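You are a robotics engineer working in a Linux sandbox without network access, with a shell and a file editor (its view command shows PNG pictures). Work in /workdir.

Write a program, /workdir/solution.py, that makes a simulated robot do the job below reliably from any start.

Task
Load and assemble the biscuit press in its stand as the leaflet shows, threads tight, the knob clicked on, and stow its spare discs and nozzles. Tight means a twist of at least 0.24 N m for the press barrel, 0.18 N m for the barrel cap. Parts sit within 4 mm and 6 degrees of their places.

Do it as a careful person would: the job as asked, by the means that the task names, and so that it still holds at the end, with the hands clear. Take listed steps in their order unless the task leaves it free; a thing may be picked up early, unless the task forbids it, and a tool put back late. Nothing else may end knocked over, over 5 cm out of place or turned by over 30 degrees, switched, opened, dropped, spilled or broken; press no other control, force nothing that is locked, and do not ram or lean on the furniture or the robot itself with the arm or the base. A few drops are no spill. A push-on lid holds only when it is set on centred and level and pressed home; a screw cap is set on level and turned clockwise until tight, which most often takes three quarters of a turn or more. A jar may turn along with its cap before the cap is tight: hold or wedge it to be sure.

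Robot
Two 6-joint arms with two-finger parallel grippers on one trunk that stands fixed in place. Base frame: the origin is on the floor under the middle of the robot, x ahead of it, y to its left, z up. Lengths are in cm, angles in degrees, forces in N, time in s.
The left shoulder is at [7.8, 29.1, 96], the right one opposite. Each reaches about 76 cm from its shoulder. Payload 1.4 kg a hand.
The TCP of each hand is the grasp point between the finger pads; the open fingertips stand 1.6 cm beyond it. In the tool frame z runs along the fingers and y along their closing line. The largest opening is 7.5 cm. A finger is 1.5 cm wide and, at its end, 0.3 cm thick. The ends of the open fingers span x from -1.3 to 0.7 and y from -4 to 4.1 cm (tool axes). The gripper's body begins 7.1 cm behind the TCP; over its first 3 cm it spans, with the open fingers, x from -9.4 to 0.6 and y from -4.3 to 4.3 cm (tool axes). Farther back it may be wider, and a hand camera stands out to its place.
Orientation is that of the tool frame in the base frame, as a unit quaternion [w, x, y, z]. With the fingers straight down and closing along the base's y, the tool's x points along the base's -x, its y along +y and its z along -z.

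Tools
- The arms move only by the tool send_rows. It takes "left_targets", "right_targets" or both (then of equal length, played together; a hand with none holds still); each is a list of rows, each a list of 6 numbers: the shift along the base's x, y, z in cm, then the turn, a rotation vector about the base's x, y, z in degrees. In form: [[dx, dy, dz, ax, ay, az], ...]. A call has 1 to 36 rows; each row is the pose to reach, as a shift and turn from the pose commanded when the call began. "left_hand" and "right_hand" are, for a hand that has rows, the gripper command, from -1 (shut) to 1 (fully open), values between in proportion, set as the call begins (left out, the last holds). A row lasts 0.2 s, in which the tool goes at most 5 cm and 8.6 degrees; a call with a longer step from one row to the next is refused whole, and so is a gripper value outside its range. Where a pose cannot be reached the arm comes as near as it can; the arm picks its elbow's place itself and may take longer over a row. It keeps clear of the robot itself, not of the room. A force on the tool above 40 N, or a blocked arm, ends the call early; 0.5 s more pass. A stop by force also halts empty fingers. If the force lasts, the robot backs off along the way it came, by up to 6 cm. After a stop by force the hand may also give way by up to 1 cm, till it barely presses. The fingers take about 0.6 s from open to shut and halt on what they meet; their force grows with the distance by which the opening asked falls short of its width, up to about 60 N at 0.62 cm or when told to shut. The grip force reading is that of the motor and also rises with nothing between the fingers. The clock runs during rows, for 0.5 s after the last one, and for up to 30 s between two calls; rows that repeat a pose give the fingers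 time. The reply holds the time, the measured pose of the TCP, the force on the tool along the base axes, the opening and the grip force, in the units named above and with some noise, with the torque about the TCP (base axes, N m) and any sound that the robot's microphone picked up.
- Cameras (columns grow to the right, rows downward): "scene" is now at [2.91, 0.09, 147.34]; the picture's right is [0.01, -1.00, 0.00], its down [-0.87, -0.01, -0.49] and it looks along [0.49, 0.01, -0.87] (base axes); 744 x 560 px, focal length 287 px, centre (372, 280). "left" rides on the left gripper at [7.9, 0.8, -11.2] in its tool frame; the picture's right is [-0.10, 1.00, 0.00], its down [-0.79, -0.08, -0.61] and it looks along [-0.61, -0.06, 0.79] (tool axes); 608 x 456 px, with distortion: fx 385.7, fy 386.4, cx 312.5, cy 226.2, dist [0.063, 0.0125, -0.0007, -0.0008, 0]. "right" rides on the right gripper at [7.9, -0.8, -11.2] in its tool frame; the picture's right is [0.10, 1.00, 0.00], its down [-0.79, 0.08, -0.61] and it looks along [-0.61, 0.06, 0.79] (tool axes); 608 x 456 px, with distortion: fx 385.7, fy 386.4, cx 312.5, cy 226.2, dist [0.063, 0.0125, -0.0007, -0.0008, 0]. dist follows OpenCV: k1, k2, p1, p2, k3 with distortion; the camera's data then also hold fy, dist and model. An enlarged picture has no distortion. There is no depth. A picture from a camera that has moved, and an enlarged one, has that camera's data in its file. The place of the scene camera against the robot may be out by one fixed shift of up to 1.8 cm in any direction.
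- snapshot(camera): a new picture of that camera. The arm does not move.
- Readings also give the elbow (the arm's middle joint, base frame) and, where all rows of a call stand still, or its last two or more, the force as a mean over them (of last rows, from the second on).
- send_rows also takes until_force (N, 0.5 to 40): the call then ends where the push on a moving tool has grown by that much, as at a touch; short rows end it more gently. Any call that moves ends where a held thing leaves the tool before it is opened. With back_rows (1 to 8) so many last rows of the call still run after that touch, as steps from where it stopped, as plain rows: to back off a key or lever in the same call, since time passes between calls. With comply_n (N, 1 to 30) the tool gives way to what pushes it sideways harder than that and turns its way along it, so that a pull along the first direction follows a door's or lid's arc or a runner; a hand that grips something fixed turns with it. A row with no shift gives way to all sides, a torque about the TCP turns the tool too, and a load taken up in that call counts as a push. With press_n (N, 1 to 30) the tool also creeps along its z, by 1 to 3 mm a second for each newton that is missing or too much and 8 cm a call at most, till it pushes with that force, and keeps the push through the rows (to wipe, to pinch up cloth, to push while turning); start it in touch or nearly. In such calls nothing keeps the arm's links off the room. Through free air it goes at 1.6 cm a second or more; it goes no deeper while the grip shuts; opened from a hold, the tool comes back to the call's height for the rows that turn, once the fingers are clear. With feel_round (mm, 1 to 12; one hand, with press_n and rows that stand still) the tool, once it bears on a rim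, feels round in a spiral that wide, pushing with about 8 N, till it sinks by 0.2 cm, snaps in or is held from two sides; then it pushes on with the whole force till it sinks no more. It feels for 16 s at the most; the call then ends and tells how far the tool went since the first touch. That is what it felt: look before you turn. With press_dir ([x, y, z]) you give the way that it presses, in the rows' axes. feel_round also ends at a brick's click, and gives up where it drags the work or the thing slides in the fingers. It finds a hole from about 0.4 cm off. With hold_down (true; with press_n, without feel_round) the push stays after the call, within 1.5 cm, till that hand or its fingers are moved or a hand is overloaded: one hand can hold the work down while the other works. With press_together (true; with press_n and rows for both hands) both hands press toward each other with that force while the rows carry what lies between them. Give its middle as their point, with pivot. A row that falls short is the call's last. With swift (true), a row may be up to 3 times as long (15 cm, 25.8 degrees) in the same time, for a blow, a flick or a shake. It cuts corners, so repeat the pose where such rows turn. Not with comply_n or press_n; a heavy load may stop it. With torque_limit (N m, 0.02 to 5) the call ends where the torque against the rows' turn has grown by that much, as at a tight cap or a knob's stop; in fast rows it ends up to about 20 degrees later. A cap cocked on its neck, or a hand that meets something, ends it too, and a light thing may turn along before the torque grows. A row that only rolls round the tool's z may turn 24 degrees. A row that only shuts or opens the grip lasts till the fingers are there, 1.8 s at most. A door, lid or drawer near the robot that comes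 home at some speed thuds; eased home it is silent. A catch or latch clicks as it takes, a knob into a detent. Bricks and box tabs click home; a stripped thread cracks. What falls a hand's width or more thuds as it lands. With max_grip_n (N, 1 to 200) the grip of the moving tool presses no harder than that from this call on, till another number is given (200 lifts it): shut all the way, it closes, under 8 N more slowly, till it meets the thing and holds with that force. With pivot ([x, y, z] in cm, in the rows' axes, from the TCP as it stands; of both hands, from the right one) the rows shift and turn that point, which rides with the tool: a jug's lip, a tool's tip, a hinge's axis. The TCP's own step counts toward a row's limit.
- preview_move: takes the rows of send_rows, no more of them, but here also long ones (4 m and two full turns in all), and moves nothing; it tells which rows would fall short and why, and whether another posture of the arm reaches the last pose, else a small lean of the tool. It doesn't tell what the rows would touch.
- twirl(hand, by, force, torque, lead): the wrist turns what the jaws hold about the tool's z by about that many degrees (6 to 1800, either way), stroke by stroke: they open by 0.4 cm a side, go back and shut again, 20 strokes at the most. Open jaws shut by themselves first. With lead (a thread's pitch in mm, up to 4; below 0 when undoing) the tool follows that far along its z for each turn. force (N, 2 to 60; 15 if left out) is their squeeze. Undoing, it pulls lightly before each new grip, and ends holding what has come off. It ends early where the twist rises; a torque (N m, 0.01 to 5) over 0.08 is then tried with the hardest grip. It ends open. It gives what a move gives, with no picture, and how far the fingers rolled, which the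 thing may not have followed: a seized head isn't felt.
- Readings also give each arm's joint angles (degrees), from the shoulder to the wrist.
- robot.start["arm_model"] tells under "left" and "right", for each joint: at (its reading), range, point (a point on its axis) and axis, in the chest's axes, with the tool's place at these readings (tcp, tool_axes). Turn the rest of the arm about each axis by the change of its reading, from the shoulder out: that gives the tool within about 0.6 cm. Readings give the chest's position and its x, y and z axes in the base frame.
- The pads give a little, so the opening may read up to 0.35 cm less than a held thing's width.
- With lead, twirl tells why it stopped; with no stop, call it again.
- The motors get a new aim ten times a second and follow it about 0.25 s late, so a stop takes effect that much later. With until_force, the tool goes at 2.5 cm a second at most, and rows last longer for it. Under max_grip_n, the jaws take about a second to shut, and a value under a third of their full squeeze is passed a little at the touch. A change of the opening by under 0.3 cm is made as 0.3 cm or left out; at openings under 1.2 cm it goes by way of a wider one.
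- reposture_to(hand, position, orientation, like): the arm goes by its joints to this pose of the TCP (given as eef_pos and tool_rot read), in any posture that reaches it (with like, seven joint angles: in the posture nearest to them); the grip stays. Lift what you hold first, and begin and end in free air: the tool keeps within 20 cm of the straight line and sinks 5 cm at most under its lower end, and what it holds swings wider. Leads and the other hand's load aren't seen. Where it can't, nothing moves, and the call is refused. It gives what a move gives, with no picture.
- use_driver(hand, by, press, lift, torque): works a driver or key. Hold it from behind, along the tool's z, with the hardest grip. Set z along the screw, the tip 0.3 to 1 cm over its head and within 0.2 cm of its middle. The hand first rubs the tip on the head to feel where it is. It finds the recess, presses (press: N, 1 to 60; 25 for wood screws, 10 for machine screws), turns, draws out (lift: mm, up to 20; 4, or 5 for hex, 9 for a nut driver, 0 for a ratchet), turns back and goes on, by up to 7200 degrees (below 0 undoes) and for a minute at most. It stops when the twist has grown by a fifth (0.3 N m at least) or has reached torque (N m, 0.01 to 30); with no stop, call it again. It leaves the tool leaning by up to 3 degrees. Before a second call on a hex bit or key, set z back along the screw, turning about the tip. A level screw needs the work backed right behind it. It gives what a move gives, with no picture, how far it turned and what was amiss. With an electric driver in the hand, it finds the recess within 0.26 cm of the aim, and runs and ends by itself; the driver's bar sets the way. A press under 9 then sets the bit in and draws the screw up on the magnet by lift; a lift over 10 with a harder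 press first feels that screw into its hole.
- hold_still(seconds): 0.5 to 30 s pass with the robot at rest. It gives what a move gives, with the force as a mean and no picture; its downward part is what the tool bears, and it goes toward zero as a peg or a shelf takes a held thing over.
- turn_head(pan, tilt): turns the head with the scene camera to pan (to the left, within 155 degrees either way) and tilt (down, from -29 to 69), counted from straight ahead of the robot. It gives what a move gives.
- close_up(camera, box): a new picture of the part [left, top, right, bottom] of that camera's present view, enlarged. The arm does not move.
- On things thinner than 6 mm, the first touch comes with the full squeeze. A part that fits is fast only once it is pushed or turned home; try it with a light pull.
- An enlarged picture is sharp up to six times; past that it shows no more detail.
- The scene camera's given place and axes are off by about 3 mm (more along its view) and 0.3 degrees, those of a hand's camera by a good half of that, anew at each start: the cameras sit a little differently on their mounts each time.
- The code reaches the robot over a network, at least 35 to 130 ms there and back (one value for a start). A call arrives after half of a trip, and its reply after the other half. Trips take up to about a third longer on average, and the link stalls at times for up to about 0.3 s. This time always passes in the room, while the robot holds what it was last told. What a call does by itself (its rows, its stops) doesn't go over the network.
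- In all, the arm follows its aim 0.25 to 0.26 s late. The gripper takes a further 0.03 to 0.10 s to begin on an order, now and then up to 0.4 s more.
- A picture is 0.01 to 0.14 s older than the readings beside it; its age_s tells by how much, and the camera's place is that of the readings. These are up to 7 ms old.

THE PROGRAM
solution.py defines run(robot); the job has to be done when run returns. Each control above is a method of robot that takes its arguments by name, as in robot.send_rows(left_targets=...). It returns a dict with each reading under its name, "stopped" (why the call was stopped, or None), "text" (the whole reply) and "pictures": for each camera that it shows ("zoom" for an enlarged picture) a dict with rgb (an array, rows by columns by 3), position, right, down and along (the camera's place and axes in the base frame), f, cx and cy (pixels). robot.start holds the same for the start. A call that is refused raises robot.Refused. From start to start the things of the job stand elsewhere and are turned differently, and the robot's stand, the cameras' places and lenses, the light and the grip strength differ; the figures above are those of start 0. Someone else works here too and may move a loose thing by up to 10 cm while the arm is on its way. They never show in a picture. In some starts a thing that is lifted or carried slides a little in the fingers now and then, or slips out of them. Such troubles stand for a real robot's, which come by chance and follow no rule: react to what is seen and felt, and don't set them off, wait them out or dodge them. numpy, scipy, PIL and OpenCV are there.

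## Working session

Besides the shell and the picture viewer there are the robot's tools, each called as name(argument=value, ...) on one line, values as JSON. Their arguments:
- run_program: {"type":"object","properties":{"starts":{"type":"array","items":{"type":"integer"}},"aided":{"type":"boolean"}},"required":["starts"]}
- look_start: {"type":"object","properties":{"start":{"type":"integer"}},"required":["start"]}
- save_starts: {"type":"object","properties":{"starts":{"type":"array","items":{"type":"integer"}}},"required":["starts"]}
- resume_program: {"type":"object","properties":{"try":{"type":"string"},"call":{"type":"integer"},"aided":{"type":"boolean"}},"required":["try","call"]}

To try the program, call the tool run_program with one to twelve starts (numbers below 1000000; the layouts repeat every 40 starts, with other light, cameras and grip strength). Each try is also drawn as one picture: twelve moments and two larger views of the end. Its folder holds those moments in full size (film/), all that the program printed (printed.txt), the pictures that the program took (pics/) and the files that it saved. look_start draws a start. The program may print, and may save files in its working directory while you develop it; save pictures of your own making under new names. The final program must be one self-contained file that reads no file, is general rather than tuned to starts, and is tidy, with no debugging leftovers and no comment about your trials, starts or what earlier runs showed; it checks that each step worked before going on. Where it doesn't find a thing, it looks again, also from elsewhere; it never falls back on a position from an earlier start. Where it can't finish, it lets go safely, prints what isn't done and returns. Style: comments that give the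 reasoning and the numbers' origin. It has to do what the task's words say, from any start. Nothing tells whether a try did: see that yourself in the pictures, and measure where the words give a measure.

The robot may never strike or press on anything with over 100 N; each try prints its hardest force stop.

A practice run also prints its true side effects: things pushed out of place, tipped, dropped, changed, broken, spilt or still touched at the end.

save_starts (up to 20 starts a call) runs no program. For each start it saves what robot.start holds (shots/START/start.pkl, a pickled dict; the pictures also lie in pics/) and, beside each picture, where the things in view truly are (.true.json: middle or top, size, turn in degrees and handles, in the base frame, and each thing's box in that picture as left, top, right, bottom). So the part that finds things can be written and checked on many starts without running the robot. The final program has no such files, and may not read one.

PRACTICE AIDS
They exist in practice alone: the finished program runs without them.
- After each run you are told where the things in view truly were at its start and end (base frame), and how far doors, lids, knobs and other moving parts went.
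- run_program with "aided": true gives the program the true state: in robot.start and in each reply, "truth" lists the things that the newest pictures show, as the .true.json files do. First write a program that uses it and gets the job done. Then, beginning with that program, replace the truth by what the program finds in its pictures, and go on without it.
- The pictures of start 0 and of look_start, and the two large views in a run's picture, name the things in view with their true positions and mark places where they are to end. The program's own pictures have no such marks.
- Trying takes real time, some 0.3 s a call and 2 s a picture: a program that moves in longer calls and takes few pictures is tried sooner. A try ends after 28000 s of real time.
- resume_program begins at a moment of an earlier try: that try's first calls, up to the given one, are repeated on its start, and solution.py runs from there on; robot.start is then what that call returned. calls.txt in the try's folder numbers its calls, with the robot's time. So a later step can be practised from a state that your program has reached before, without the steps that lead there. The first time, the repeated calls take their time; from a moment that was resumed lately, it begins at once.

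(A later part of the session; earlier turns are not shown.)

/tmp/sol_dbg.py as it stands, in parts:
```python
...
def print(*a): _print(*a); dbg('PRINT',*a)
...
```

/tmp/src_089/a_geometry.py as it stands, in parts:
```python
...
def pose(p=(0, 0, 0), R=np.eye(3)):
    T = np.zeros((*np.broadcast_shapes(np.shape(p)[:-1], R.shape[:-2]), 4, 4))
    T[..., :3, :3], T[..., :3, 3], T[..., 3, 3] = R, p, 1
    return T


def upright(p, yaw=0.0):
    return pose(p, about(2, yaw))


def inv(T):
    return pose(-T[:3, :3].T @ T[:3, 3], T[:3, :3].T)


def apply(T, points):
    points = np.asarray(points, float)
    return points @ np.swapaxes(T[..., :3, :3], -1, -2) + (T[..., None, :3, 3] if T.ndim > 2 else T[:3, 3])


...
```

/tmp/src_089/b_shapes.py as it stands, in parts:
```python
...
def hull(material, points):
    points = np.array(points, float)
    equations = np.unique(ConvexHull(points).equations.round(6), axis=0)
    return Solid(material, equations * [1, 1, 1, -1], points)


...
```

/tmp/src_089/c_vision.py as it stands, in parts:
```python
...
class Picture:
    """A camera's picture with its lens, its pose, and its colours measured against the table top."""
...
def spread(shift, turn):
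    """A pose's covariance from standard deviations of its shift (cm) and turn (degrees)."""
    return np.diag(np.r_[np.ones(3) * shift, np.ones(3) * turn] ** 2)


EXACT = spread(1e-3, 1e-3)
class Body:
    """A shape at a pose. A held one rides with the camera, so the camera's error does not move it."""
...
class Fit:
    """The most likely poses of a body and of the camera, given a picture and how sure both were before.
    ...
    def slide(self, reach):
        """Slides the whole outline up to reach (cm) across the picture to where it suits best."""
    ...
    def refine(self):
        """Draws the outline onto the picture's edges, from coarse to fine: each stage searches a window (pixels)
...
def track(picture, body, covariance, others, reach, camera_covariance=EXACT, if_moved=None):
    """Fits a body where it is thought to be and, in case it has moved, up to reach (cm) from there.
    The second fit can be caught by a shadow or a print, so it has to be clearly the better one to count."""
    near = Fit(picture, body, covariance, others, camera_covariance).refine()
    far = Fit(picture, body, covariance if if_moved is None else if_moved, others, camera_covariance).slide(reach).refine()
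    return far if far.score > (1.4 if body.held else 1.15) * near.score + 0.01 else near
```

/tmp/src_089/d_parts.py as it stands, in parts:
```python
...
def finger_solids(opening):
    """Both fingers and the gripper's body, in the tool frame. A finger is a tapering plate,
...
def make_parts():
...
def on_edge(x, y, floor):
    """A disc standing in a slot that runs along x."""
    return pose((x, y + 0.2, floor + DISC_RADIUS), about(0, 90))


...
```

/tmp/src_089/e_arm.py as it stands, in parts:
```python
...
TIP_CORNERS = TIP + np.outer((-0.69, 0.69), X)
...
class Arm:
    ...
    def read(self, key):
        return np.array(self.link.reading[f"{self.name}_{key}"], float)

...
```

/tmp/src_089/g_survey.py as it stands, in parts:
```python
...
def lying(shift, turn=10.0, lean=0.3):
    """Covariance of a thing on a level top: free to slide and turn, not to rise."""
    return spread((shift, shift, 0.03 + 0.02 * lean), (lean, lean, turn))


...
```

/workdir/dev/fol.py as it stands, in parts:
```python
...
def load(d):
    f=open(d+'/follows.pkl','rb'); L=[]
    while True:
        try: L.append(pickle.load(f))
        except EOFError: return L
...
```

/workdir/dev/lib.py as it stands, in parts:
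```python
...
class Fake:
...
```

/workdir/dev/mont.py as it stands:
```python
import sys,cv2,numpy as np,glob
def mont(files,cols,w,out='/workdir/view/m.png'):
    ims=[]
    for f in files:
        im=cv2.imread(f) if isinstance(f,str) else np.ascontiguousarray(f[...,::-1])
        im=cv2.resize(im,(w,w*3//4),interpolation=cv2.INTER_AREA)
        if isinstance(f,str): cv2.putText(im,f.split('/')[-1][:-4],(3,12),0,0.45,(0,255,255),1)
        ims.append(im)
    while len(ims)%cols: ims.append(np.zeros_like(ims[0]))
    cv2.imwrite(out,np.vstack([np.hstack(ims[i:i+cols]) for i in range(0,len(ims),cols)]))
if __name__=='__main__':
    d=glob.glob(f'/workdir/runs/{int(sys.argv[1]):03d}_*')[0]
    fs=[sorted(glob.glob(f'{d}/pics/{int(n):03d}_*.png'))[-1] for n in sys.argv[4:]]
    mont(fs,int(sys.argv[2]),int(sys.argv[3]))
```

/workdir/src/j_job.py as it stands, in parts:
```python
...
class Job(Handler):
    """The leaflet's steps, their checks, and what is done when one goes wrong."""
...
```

View /workdir/view/a.png

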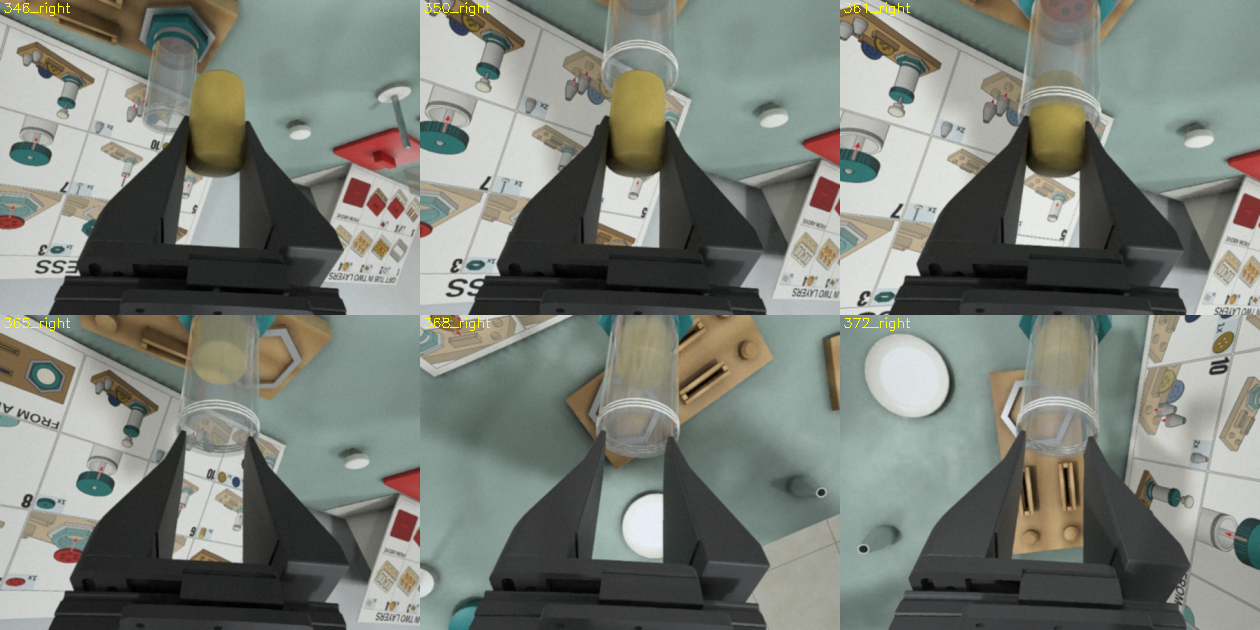

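View /workdir/view/m.png

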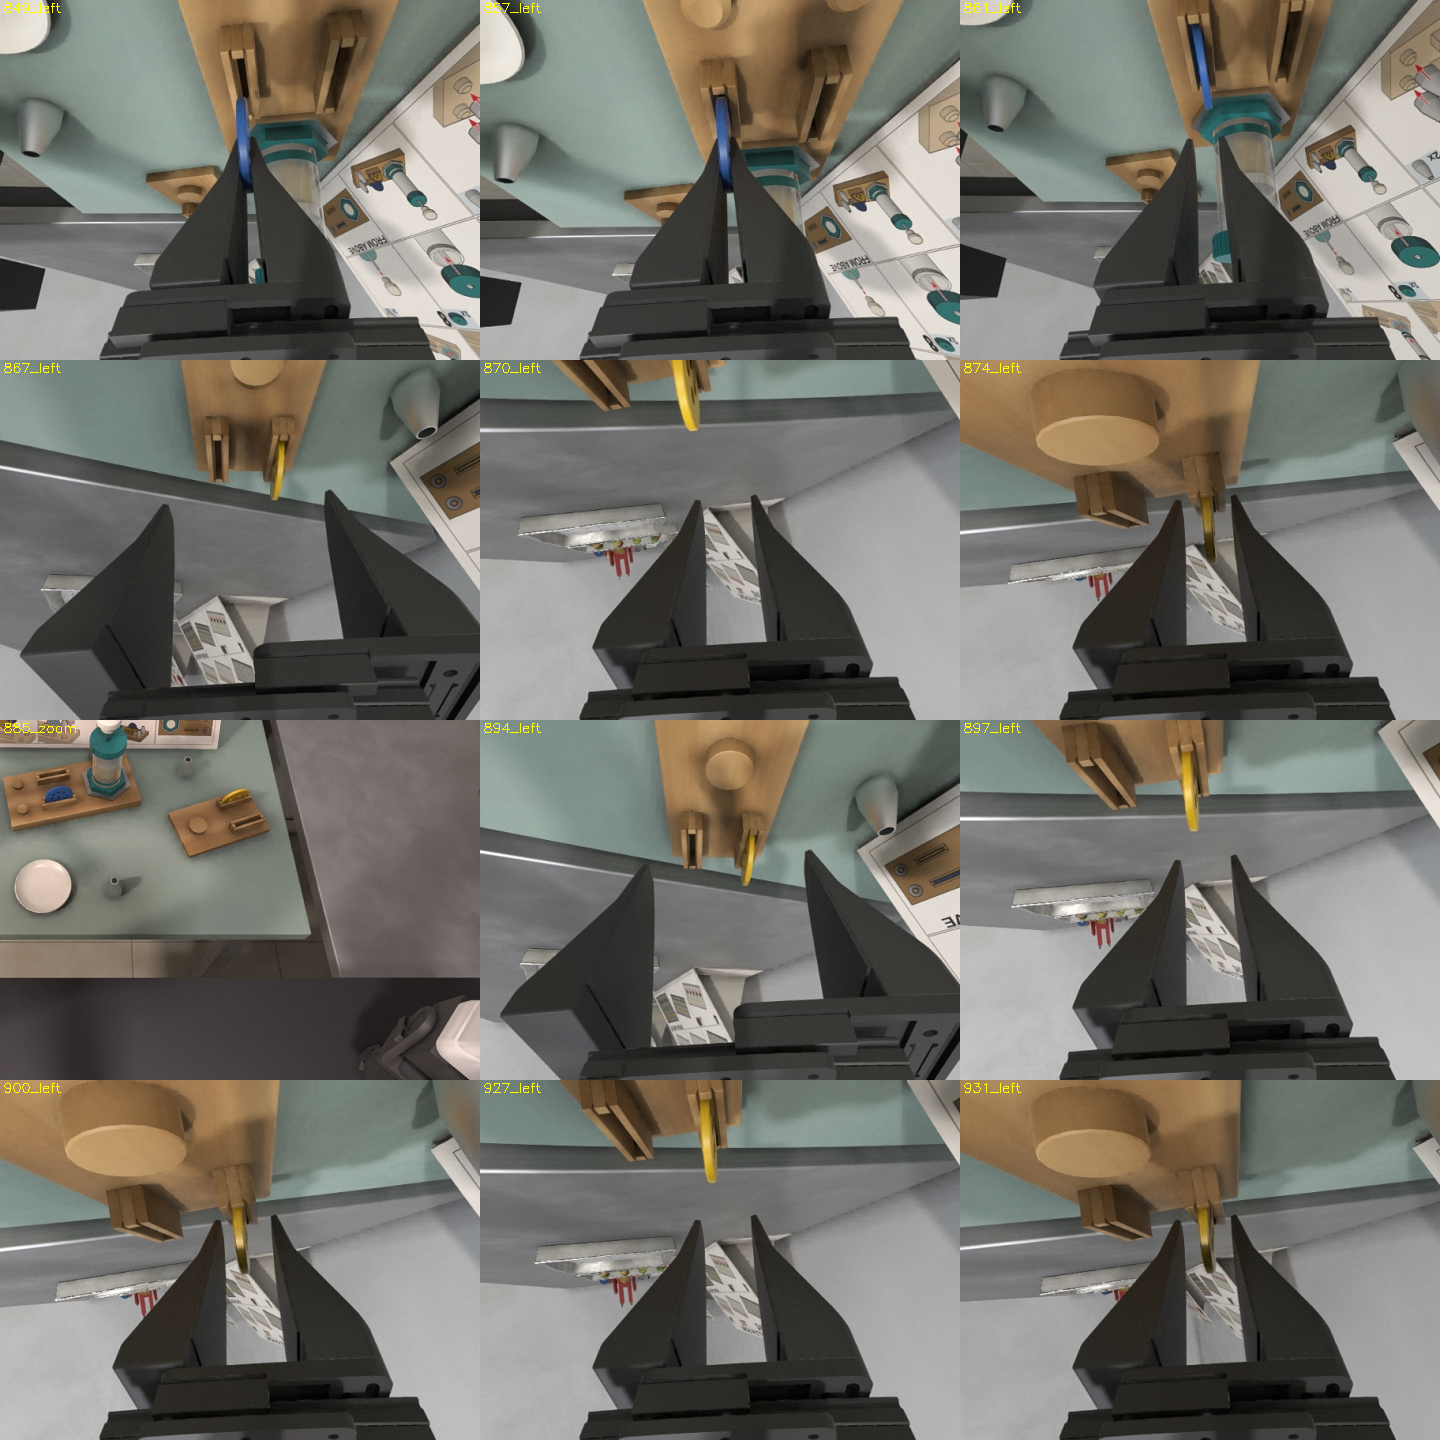

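```bash
cd /workdir; cat dev/lib.py | head -60; cat dev/plans.py; sed -n '1,/^def rim_grips/p' src/f_plan.py
```

```text
import glob,pickle,sys,time,json
for _f in sorted(glob.glob('/workdir/src/[a-z]_*.py')): exec(compile(open(_f).read(),_f,'exec'))
sys.path.insert(0,'/workdir/dev')
from mont import mont
np.set_printoptions(precision=2,suppress=True,linewidth=200)
exec(open('/workdir/dev/draw.py').read())
class Fake:
    def __init__(s,n): s.start=pickle.load(open(f'/workdir/shots/{n}/start.pkl','rb'))
def load_log(n): return pickle.load(open(glob.glob(f'/workdir/runs/{n:03d}_*')[0]+'/log.pkl','rb'))
def load_fit(path):
    d=pickle.load(open(path,'rb')); run=path.split('/ov/')[0]; n=int(path.split('/')[-1][:4])
    fs=[f'{run}/ov/{n:04d}.png']
    shot=dict(d['shot'],rgb=cv2.imread(fs[0])[...,::-1].copy()); pic=Picture(shot,d['hue']); pic.pose=d['start'][0]
    def body(nm,T,held):
        b=Body(finger_solids(d['opening']),T) if nm=='hand' else make_parts()[nm]; b.pose=T; b.held=held; return b
    C=np.linalg.inv(d['prior'])
    return d,Fit(pic,body(d['name'],d['start'][1],d['held']),C[6:,6:],[body(*o) for o in d['others']],C[:6,:6])
def layout(n):
    T={}
    for c in ('scene','left','right'):
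        for t in json.load(open(f'/workdir/shots/{n}/pics/000_{c}.true.json'))['things']:
            T[(t['name'],tuple(t['centre']))]=t
    return list(T.values())
def stand_of(n):
    t=[t for t in layout(n) if t['name']=='press stand']
    return upright((*t[0]['centre'][:2],73),t[0]['yaw']) if t else None
def from_state(path,n=0):
    j=Job(Fake(n)); st=pickle.load(open(path,'rb')); j.room.__dict__.update(st['room']); j.hues=st['hues']
    for k,d in st['parts'].items(): j.parts[k].__dict__.update(d); j.parts[k].carrier=j.parts.get(d['carrier'])
    for a,d in zip(j.arms,st['arms']): a.__dict__.update(d); a.load=j.parts[d['load']] if d['load'] else None
    return j
exec(open('/workdir/dev/lib.py').read())
import os
NAMES={'press stand':'stand','six-sided end ring':'ring','chilled dough roll':'dough','plunger':'plunger','press barrel':'barrel','barrel cap':'cap','plunger knob':'knob','saucer':'saucer','drying block':'drying block'}
def world(n,err=None):
    if os.path.exists(f'/workdir/surv/{n}.pkl'):
        j=Job(Fake(n)); st=pickle.load(open(f'/workdir/surv/{n}.pkl','rb')); j.room.__dict__.update(st['room']); j.note='real'
        for k,d in st['parts'].items(): j.parts[k].__dict__.update(d); j.parts[k].carrier=j.parts.get(d['carrier'])
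        for a in j.arms: a.error[8]=j.room.table-73
        return j
    f=Fake(n); j=Job(f); j.room.table=73.0; noz=['first nozzle','second nozzle']; L=layout(n)
    for t in L:
        nm=NAMES.get(t['name']) or (noz.pop(0) if t['name']=='piping nozzle' and noz else None)
        if not nm: continue
        p=j.parts[nm]; base=upright((*t['centre'][:2],73),t['yaw'])
        if nm=='barrel':
            pic=Picture(f.start['pictures']['scene']); opts=[]
            for by in (0,90,180,270):
                T=base@upright((0,0,0),by)@p.laid_out; T[:2,3]+=np.array(t['centre'][:2])-apply(T,Z*5)[:2]
                opts.append((Fit(pic,Body(p.solids,T),lying(1.5,3),[]).slide(2.5).refine().score,by,T))
            sc,by,p.pose=max(opts,key=lambda o:o[0]); j.note=f'[by{by} {sc:.2f}]'
        elif nm=='dough': p.pose=base@p.laid_out
        else: p.pose=base
    r=j.parts['drying block']
    if r.pose is not None:
        j.parts['red disc'].pose=r.pose@pose((*PEDESTAL,2.2)); j.parts['blue disc'].pose=r.pose@on_edge(*BLOCK_SLOTS[0],1.2); j.parts['yellow disc'].pose=r.pose@on_edge(*BLOCK_SLOTS[1],1.2)
    j.overview=Picture(f.start['pictures']['scene']); chart_table(j.room,j.overview,j.room.bodies())
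    j.room.bare=np.maximum(j.room.bare,np.where((np.arange(190)[:,None]*.5+5<45)&(np.arange(190)[:,None]*.5+5>20)&(np.abs(np.arange(320)*.5-75)<36),6,0))
    if err is not None:
        for a in j.arms: a.error[:6]=err.normal(0,2,6)
    return j
BY=0
def dry(j,out):
    for step in STEPS:
        p=j.parts[step.name]
        if p.pose is None: out.append(f'{step.name[:4]}:?'); continue
        got=[]
        def pick(part,g): got.append(g); part.carrier=None
        def set_down(arm,t): p.pose=t
        j.pick,j.set_down=pick,set_down
        try: j.take(step,p); out.append(f"{step.name[:4]}:"+'+'.join(f'{g.arm.name[0]}{g.cost:.0f}'+(f'R{angle(g.grip[:3,2],-Z):.0f}' if step.seat[2,2]<.5 and g.width>1 else '') for g in got))
        except Failure as e: out.append(f'{step.name[:4]}:FAIL')
        p.seat=step.seat; j.move_with_stand()
        try:
            if step.twist: a,g,l=j.turning_range(p,p.pose); out.append(f'({a.name[0]}{l:.0f})')
            if step.click: h,g,pu,k=j.share_out(); out.append(f'({h.name[0]})')
        except Failure as e: out.append('(FAIL)')
if __name__=='__main__':
    for n in (map(int,sys.argv[1:]) if sys.argv[1:] else range(40)):
        t0=time.time(); j=world(n); out=[]
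        if j.stand.pose is None: print(n,'no stand'); continue
        dry(j,out); print(n,getattr(j,'note',''),' '.join(o.split(':')[-1] if 'FAIL' not in o and '?' not in o else o for o in out),f'{time.time()-t0:.0f}s',flush=True)

# ---------------------------------------------------------------------------
# Planning: how to hold a part, and how to get there without touching anything.
# ---------------------------------------------------------------------------

# Balls (x, y, z, radius) that cover the hand in the tool frame, with a margin on all but the fingers.
FINGER_BALLS = np.array([(0.55, 0.14, 1.45, 0.16), (-0.6, 0.14, 1.45, 0.16), (0.45, 0.2, 0.6, 0.25), (-1.2, 0.2, 0.6, 0.25),
                         (0.35, 0.3, -0.6, 0.35), (-2.0, 0.3, -0.6, 0.35), (0.1, 0.7, -2.4, 0.7), (-2.8, 0.6, -2.4, 0.7),
                         (-0.3, 1.1, -4.8, 1.1), (-2.4, 1.0, -4.8, 1.1), (-4.5, 0.9, -4.8, 1.1)]
                        + [(x, 1.2, -7.4, 1.5) for x in (-0.5, -3.1, -5.7, -8.3)])
HAND_BALLS = np.array([(x, y, -8.9, 2.6) for x in (-7.7, -4.4, -1.1) for y in (-2.8, 0, 2.8)]
                      + [(x, y, -7.4, 1.0) for x in (-9.2, 0.4) for y in (-4.2, 4.2)]
                      + [(-4.4, 0, -13, 4.5), (-4.4, 0, -18, 5.0), (8.4, 0, -12.2, 2.9), (5.2, 0, -13, 1.8), (2, 0, -13.3, 1.8)])
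# The robot's mounting plate overhangs the table. Its front edge, underside and top, as preview_move shows them:
PLATE_EDGE, PLATE_BOTTOM, PLATE_TOP = 16.0, 79.5, 85.5
LEAN = 0.5      # the leaflets lean back by this much for each cm of height


def drawn_up(tool, height):
    """A tool pose raised by so much: straight up or, near the robot, along the fingers and out from under its plate."""
    along = tool[..., :3, 2] / np.minimum(tool[..., 2:3, 2], -0.7)
    return pose(height * np.where(tool[..., :1, 3] < PLATE_EDGE + 8, along, Z)) @ tool


def gaps_to_robot(points, shoulder):
    """How far points are from the robot's plate and from one of its shoulders."""
    to_plate = np.hypot(np.maximum(points[..., 0] - PLATE_EDGE, 0), points[..., 2] - points[..., 2].clip(PLATE_BOTTOM, PLATE_TOP))
    local = points - shoulder
    to_shoulder = np.hypot(np.maximum(norm(local[..., :2], axis=-1) - 6.3, 0), local[..., 2] - local[..., 2].clip(-10, 2))
    return np.minimum(to_plate, to_shoulder)


def hand_balls(opening):
    fingers = FINGER_BALLS + (0, opening / 2, 0, 0)
    return np.vstack([fingers, fingers * (1, -1, 1, 1), HAND_BALLS])


def load_balls(part, hold):
    """Balls round the corners of a part that sits at pose hold in the tool frame."""
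    corners = np.vstack([solid.corners[::2] for solid in part.solids] + [Z * part.height / 2])
    return np.c_[apply(hold, corners), np.full(len(corners), 0.05)]


def arm_balls(arm, q, balls):
    """Centres and radii of the hand's balls and of four round the wrist and the forearm, at each set of joint angles."""
    elbow, wrist, _, motor = arm.chain(q + arm.error[:6])
    links = np.stack([motor] + [wrist + share * (elbow - wrist) for share in (0, 0.3, 0.6)], 1) + arm.error[6:9]
    centres = np.concatenate([apply(arm.tool(q), balls[:, :3]), links], 1)
    return centres.reshape(-1, 3), np.tile(np.r_[balls[:, 3], 4.3, 5.5, 5, 5], len(q))


def gaps_to(body, centres, radii):
    """How far each ball is from a body; only roughly if that is more than 3 cm."""
    local = apply(inv(body.pose), centres)
    gaps = norm(np.maximum(np.maximum(body.corners.min(0) - local, local - body.corners.max(0)), 0), axis=1) - radii
    near = np.flatnonzero(gaps < 3)
    if len(near):
        exact = np.min([(local[near] @ s.planes[:, :3].T - s.planes[:, 3]).max(1) for s in body.solids], axis=0)
        gaps[near] = np.maximum(exact - radii[near], np.where(gaps[near] > -radii[near], gaps[near], -np.inf))
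    return gaps


class Room:
    """Everything a hand has to keep clear of."""
    CELL, CORNER, SHAPE = 0.5, np.array([5.0, -75.0]), (190, 320)       # a map of the table top

    def __init__(self, parts):
        self.parts, self.table = parts, None
        self.backdrop = np.full(self.SHAPE, 50.0)       # distance to the foot of the leaflets and the wall
        self.bare = np.zeros(self.SHAPE)                # distance to the nearest spot that is not bare table
        self.beyond = np.zeros(self.SHAPE)              # distance beyond the table's edge
        self.clutter = np.full(self.SHAPE, 50.0)        # distance to the things of other jobs
        self.busy = {}                                  # balls round an arm that stays at its work, by arm

    def look_up(self, chart, xy):
        cells = ((xy - self.CORNER) / self.CELL + 0.5).astype(int)
        return chart[np.clip(cells[..., 0], 0, self.SHAPE[0] - 1), np.clip(cells[..., 1], 0, self.SHAPE[1] - 1)]

    def bodies(self, *left_out):
        return [p for p in self.parts.values() if p.pose is not None and not p.held and p not in left_out]

    def gaps_to_backdrop(self, points):
        return self.look_up(self.backdrop, points[..., :2] - LEAN * (points[..., 2:] - self.table) * (1, 0))

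    def open_view(self, arm, tools, points):
        """By how many degrees the lines of sight from a hand's camera to points pass the robot and the leaflets."""
        eyes = (tools @ arm.mount)[..., None, :3, 3]
        sights = np.linspace(0.05, 0.7, 9)[:, None] * (points[..., None, :] - eyes)
        gaps = np.minimum(gaps_to_robot(eyes + sights, arm.base), self.gaps_to_backdrop(eyes + sights))
        return np.degrees(gaps / norm(sights, axis=-1)).min(-1)

    def clearance(self, arm, q, balls, bodies):
        """The least gap between the arm, at each set of joint angles, and the room."""
        centres, radii = arm_balls(arm, q, balls)
        gaps = np.minimum(centres[:, 2] - self.table, self.gaps_to_backdrop(centres)) - radii
        for body in bodies + [part.ghost for part in self.parts.values() if part.ghost]:
            gaps = np.minimum(gaps, gaps_to(body, centres, radii))
        for other in self.busy.keys() - {arm}:
            gaps = np.minimum(gaps, (cdist(centres, self.busy[other][0]) - self.busy[other][1]).min(1) - radii)
        gaps = gaps.reshape(len(q), -1).min(1)
        # The robot keeps 0.5 cm between the hand and its own plate and shoulder, and judges that by the joints' aims.
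        for joints in (q + DRAG[0] * (0, 1, 1, 0, 0, 0), q + arm.error[:6]):
            own = gaps_to_robot(apply(arm.chain(joints)[2], balls[:, :3]), arm.base) - balls[:, 3]
            gaps = np.minimum(gaps, (own.min(1) - 0.6) / 2)
        return gaps

    def cost(self, arm, poses, balls, bodies, margin=0.6):
        """How awkward each tool pose is: inf if out of reach or colliding, else from 0 up."""
        q = arm.solve(poses.reshape(-1, 4, 4))
        slack = np.nan_to_num(np.minimum(q - LOWEST, HIGHEST - q), nan=-1.0)
        slack[:, 2] -= 22       # near full stretch the elbow has to turn far for the smallest move
        cost, fine = np.full(len(q), np.inf), slack.min(1) > 3
        if fine.any():
            gap, centres = self.clearance(arm, q[fine], balls, bodies), apply(poses.reshape(-1, 4, 4)[fine], balls[:, :3])
            # The gripper's body should stay 4 cm above the table; over other jobs' things, which are nearly that high, all must.
            low = np.clip(1 - (centres[..., 2] - balls[:, 3] - self.table) / 4, 0, 1)
            weights = 2 * (balls[:, 2] < -7) + 30 * (self.look_up(self.clutter, centres[..., :2]) < balls[:, 3] + 0.5)
            cost[fine] = (np.where(gap > 0, 0, np.inf) + (np.clip(1 - gap / margin, 0, 1)) ** 2 + (low * weights).max(1)
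                          + (np.clip(1 - slack[fine] / (15, 15, 30, 12, 15, 15), 0, 1) ** 2).sum(1) * 2)
        return cost.reshape(poses.shape[:-2])

    def route(self, arm, goal, balls, bodies):
        """Joint angles that lead to goal clear of the room: straight, or over one or two points higher up."""
        start, scale = arm.joints, np.array([1, 1, 0.8, 0.5, 0.4, 0.25])
        at_ends = self.clearance(arm, np.array([start, goal]), balls, bodies)

        def passable(points):
            q = np.vstack([np.linspace(a, b, int(np.abs((b - a) * scale).max() / 1.5) + 2) for a, b in zip(points, points[1:])])
            way = np.r_[0, np.cumsum(norm(np.diff(arm.chain(q)[2][:, :3, 3], axis=0), axis=1))]
            needed = np.minimum(1.5, np.minimum(at_ends[0] + 0.25 * way, at_ends[1] + 0.25 * (way[-1] - way)) - 0.2)
            return (self.clearance(arm, q, balls, bodies) > needed).all()

        if passable([start, goal]):
            return [goal]
        random = np.random.default_rng(0)
        for size in (0.5, 1, 2):
            shares = random.uniform(-0.1, 1.1, (60, 1)).clip(0, 1)
            vias = start + shares * (goal - start) + size * random.normal((0, -10, -2, 4, 0, 0), (7, 8, 10, 12, 8, 14), (60, 6))
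            vias = np.vstack([vias] + [arm.solve(lifted(arm.tool(q), size * h)) for q in (start, goal) for h in (4, 7, 10)])
            vias = vias[((vias > LOWEST + (2, 2, 22, 2, 2, 2)) & (vias < HIGHEST - 2)).all(1)]
            vias = vias[self.clearance(arm, vias, balls, bodies) > 1.5] if len(vias) else vias
            firsts = [v for v in vias if passable([start, v, v])]
            options = [[v] for v in firsts] + [[v, w] for v in firsts[-12:] for w in vias[-12:]]
            options.sort(key=lambda o: norm(np.diff([start, *o, goal], axis=0) * scale, axis=1).sum() + 10 * len(o))
            for option in options:
                if passable([start, *option, goal]):
                    return [*option, goal]
        return None


def rim_grips(part, tilt, anywhere=False):
```

```bash
cd /workdir; sed -n '/^class Fit/,$p' src/c_vision.py; sed -n 805,840p runs/089_start236/calls.txt | tr '\n' ';'
```

```text
class Fit:
    """The most likely poses of a body and of the camera, given a picture and how sure both were before.
    score: the share of the body's visible outline that the picture bears out; evenness: how the outline's worse half
    compares with that; seen: the outline's length in cm; framed: the share of the body that lies within the picture."""

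    def __init__(self, picture, body, covariance, others, camera_covariance=EXACT):
        self.picture, self.body, self.others, self.start = picture, body, others, (picture.pose, body.pose)
        self.prior = self.information = np.linalg.inv(block_diag(camera_covariance, covariance))
        self.state, self.score, self.evenness, self.seen, self.framed = np.zeros(12), 0.0, 0.0, 0.0, 0.0

    @property
    def camera(self):
        return nudged(self.start[0], self.state[:6])

    @property
    def camera_covariance(self):
        return np.linalg.inv(self.information)[:6, :6]

    @property
    def pose(self):
        return nudged(self.start[1], self.state[6:])

    def placed(self):
        views = inv(self.camera), inv(self.start[0])
        return [(b.solids, views[b.held] @ T) for b, T in [(self.body, self.pose)] + [(b, b.pose) for b in self.others]]

    def jacobian(self, picture, P, directions):
        """Pixels that each point moves along its direction for a unit change of the state."""
        R = self.camera[:3, :3]
        pull = picture.focal[0] / P[:, 2:] * np.c_[directions, -(directions * P[:, :2]).sum(1) / P[:, 2]]
        arms = P, P - apply(inv(self.camera), self.pose[:3, 3])
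        camera, body = (np.c_[pull @ R.T, np.radians(np.cross(arm, pull) @ R.T)] for arm in arms)
        return np.c_[-camera, body]

    def slide(self, reach):
        """Slides the whole outline up to reach (cm) across the picture to where it suits best."""
        picture = self.picture.coarse(self.body)
        outline = Outline(picture, self.placed(), 110)
        if len(outline.points) >= 8:
            shift, self.score = outline.best_shift(picture, reach * picture.focal[0] / outline.points[:, 2].mean())
            J = np.array([self.jacobian(picture, outline.points, np.tile(direction, (len(outline.points), 1))).mean(0)
                          for direction in np.eye(2)])
            self.state += np.linalg.solve(self.prior + J.T @ J, J.T @ shift - self.prior @ self.state)
        return self

    def refine(self):
        """Draws the outline onto the picture's edges, from coarse to fine: each stage searches a window (pixels)
        across the outline, and trusts the edges in it within ever smaller widths."""
        coarse = self.picture.coarse(self.body)
        for picture, window, widths in ((coarse, 8, (4, 3, 2, 1.5)), (coarse, 4, (2, 1.5, 1)),
                                        (self.picture, 6, (3, 2, 1.5, 1)), (self.picture, 3, (1, 0.7, 0.7, 0.6))):
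            outline = Outline(picture, self.placed())
            self.score, self.seen, self.framed = 0.0, outline.length, outline.framed
            if len(outline.points) < 8:
                break
            J, change = self.jacobian(picture, outline.points, outline.normals), np.zeros(12)
            offsets, merits = outline.candidates(picture, window)
            for width in widths:
                vote = merits * np.exp(-0.5 * ((offsets - (J @ change)[:, None]) / width) ** 2)
                share = vote / (vote.sum(1, keepdims=True) + 0.15)
                trust = share.sum(1) * outline.weight / max(width, 1.0) ** 2
                target = (share * offsets).sum(1) / (share.sum(1) + 1e-9)
                self.information = self.prior + J.T @ (J * trust[:, None])
                change = np.linalg.solve(self.information, J.T @ (trust * target) - self.prior @ self.state)
            self.state += change
            support = (merits * (np.abs(offsets - (J @ change)[:, None]) < 1.3)).max(1)
            self.score = support @ outline.weight / outline.weight.sum()
            centred = outline.pixels - outline.pixels.mean(0)
            halves = np.array_split(np.argsort(centred @ np.linalg.svd(centred, full_matrices=False)[2][0]), 2)
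            self.evenness = min(np.average(support[half], weights=outline.weight[half]) for half in halves) / (self.score + 1e-6)
        self.score *= np.sqrt(self.colour_share(0))
        return self

    def colour_share(self, index):
        """How well the colours suit the body within its outline (index 0), or bare table around it (index -1)."""
        placed = self.placed()
        pixels = self.picture.project(apply(placed[0][1], self.body.corners))
        margin = 0.2 * np.ptp(pixels, axis=0) * (index < 0)
        low, high = np.clip([pixels.min(0) - margin, pixels.max(0) + margin], 0, self.picture.size - 1)
        grid = np.stack(np.meshgrid(*np.linspace(low, high, 22).T), -1).reshape(-1, 2)
        _, owner, material, _ = cast(placed, self.picture.rays(grid))
        like = [sample(self.picture.likeness(m or "table"), grid[None, (owner == index) & (material == m)])[0]
                for m in set(material[owner == index]) - {"glass", "thread"}]
        return np.concatenate(like + [np.full(12, 0.6)]).mean()     # a few pixels alone tell little


def track(picture, body, covariance, others, reach, camera_covariance=EXACT, if_moved=None):
    """Fits a body where it is thought to be and, in case it has moved, up to reach (cm) from there.
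    The second fit can be caught by a shadow or a print, so it has to be clearly the better one to count."""
    near = Fit(picture, body, covariance, others, camera_covariance).refine()
    far = Fit(picture, body, covariance if if_moved is None else if_moved, others, camera_covariance).slide(reach).refine()
    return far if far.score > (1.4 if body.held else 1.15) * near.score + 0.01 else near
805 1764.8 s snapshot;806 1766.8 s send_rows;807 1769.0 s send_rows;808 1769.3 s snapshot;809 1771.8 s send_rows;810 1773.6 s send_rows;811 1776.3 s send_rows;812 1776.6 s snapshot;813 1778.8 s send_rows;814 1781.5 s send_rows;815 1783.1 s send_rows;816 1784.7 s send_rows;817 1787.0 s send_rows;818 1789.2 s send_rows;819 1791.5 s send_rows;820 1793.1 s send_rows;821 1794.8 s send_rows;822 1802.4 s send_rows;823 1802.8 s close_up;824 1803.2 s close_up;825 1803.6 s close_up;826 1804.2 s close_up;827 1806.7 s reposture_to;828 1807.7 s reposture_to;829 1809.4 s send_rows;830 1816.5 s send_rows;831 1818.4 s send_rows;832 1818.7 s snapshot;833 1821.0 s send_rows;834 1823.3 s send_rows;835 1823.6 s snapshot;836 1826.1 s send_rows;837 1828.6 s send_rows;838 1828.9 s snapshot;839 1831.1 s send_rows;840 1832.9 s send_rows;
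```

```bash
cd /workdir; cat > dev/t236.py <<'E'
exec(open('/workdir/dev/lib.py').read())
def shot(n,cam='left',run='089_start236'):
    j=json.load(open(f'/workdir/runs/{run}/pics/{n}_{cam}.json')); j['rgb']=cv2.imread(f'/workdir/runs/{run}/pics/{n}_{cam}.png')[...,::-1].copy(); return j
J=Job(Fake(36)); arm=J.arms[0]; P=make_parts()
hue=Picture(shot('894')).table_hue
ims=[]
for n in ('867','874','894','900','931'):
    pic=Picture(shot(n),hue); cam=pic.pose.copy()
    pic.pose=arm.mount; ff=Fit(pic,Body(finger_solids(2.4 if n not in('867','894') else 7.5),pose()),EXACT,[],spread(0.16,0.15)).slide(0.6).refine(); mount=ff.camera; pic.pose=cam
    tool=cam@inv(mount)
    best=None
    for yaw in (-80,-72):
      for dz in (-1.5,0,1.5):
       for dy in (-1,1):
        T=upright((44.5,-22.9+dy,73+dz),yaw)@pose((-3.5,-2.2,0))
        b=Body(P['drying block'].solids+[hull(s.material,apply(on_edge(3.5,2.2,1.2),s.corners)) for s in []],T)
        f=Fit(pic,b,spread(2,4),[Body(finger_solids(2.4),tool,True)]).slide(3).refine()
        if best is None or f.score>best.score: best=f
    B=best.pose
    d=Fit(pic,Body(P['yellow disc'].solids,B@on_edge(3.5,2.2,1.2)),lying(0.3,5,2),[Body(P['drying block'].solids,B),Body(finger_solids(2.4),tool,True)]).slide(0.5).refine()
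    print(n,'score',round(best.score,2),round(d.score,2),'B',B[:3,3],'tips in block',apply(inv(B)@tool,TIP_CORNERS).ravel(),'tool z',(inv(B)@tool)[:3,2],'y',(inv(B)@tool)[:3,1],'disc',apply(inv(B)@d.pose,Z*0.2))
E
python3 dev/t236.py
```

```text
867 score 0.72 0.56 B [ 43.22 -20.72  73.87] tips in block [-1.28 -0.66  9.84 -2.46 -0.83  9.15] tool z [ 0.49  0.07 -0.87] y [-0.15  0.99 -0.  ] disc [3.61 2.01 3.4 ]
874 score 0.65 0.48 B [ 43.12 -20.47  73.96] tips in block [4.43 1.99 3.29 3.51 2.08 2.27] tool z [ 0.74  0.07 -0.66] y [-0.01  1.    0.09] disc [3.66 1.95 3.37]
894 score 0.78 0.42 B [ 42.87 -20.9   73.95] tips in block [-3.37 -0.33  8.89 -4.57 -0.55  8.24] tool z [ 0.47  0.08 -0.88] y [-0.18  0.98 -0.  ] disc [3.34 2.05 3.38]
900 score 0.66 0.28 B [ 42.83 -20.66  74.  ] tips in block [4.17 2.3  3.81 3.26 2.41 2.78] tool z [ 0.75  0.08 -0.65] y [-0.01  0.99  0.11] disc [3.51 2.08 3.38]
931 score 0.67 0.3 B [ 42.53 -20.71  74.02] tips in block [3.9  1.99 3.79 2.99 2.11 2.76] tool z [ 0.75  0.03 -0.66] y [0.03 1.   0.09] disc [3.51 2.12 3.39]
```

```bash
cd /workdir; grep -n "TRACKED\b" src/*.py | head -3; sed -n '/^def lying/,/^$/p;/^def spread/,/^$/p;/^def neighbours/,/^$/p' src/*.py; cat >> dev/t236.py <<'E'
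    if n in('874','900','931'):
        # as the program sees it: the disc is believed to be where the grip wants it
        want=tool@pose((0,0,1.9)); D=B@on_edge(3.5,2.2,1.2); D0=pose((want[:3,3]-apply(D,Z*0.2)))@D; B0=pose((D0-D)[:3,3])@B
        hand=Body(finger_solids(2.4),tool,True)
        f=track(pic,Body(P['yellow disc'].solids,D0),lying(0.3,8,2),[Body(P['drying block'].solids,B0),hand],0.8,spread(0.3,0.4))
        rel=cam@inv(f.camera)@f.pose
        g=track(pic,Body(P['drying block'].solids,B0),lying(0.3,3),[Body(P['yellow disc'].solids,D0),hand],0.8,spread(0.3,0.4))
        relb=cam@inv(g.camera)@g.pose@on_edge(3.5,2.2,1.2)
        print('   disc alone',round(f.score,2),round(f.seen,1),apply(inv(B)@rel,Z*0.2),' by block',round(g.score,2),apply(inv(B)@relb,Z*0.2))
        ims.append(draw(f) if 'draw' in globals() else pic.rgb)
E
grep -n "^def " dev/draw.py; sed -i '$d' dev/t236.py; python3 dev/t236.py | grep alone
```

```text
src/g_survey.py:8:TRACKED = 0.22          # the same for a fit that begins close to where the thing has to be
src/h_world.py:55:            self.glimpses += [fit.pose[:3, 3] for fit in fits if not found and merit(fit, part) > TRACKED]
src/h_world.py:74:            disc.pose = fit.pose if fit.score > TRACKED else None
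def spread(shift, turn):
    """A pose's covariance from standard deviations of its shift (cm) and turn (degrees)."""
    return np.diag(np.r_[np.ones(3) * shift, np.ones(3) * turn] ** 2)

def lying(shift, turn=10.0, lean=0.3):
    """Covariance of a thing on a level top: free to slide and turn, not to rise."""
    return spread((shift, shift, 0.03 + 0.02 * lean), (lean, lean, turn))

def neighbours(picture, body, bodies):
    """Those bodies that may hide this one in the picture or border on it."""
    def cone(b):
        to_middle = apply(b.pose, b.corners.mean(0)) - picture.pose[:3, 3]
        return to_middle, np.degrees(norm(np.ptp(b.corners, axis=0)) / 2 / norm(to_middle))
    direction, width = cone(body)
    return [b for b in bodies if b is not body and (b.held or angle(cone(b)[0], direction) < width + cone(b)[1] + 4)]

2:def overlay(fits,scale=1,crop=True,pad=30):
17:def truth_error(part,truth):
   disc alone 0.51 8.7 [3.92 1.97 2.73]  by block 0.67 [3.5 2.2 3.4]
   disc alone 0.5 8.7 [3.83 1.97 3.02]  by block 0.64 [3.5 2.2 3.4]
   disc alone 0.48 8.8 [3.57 1.92 2.87]  by block 0.7 [3.5 2.2 3.4]
```

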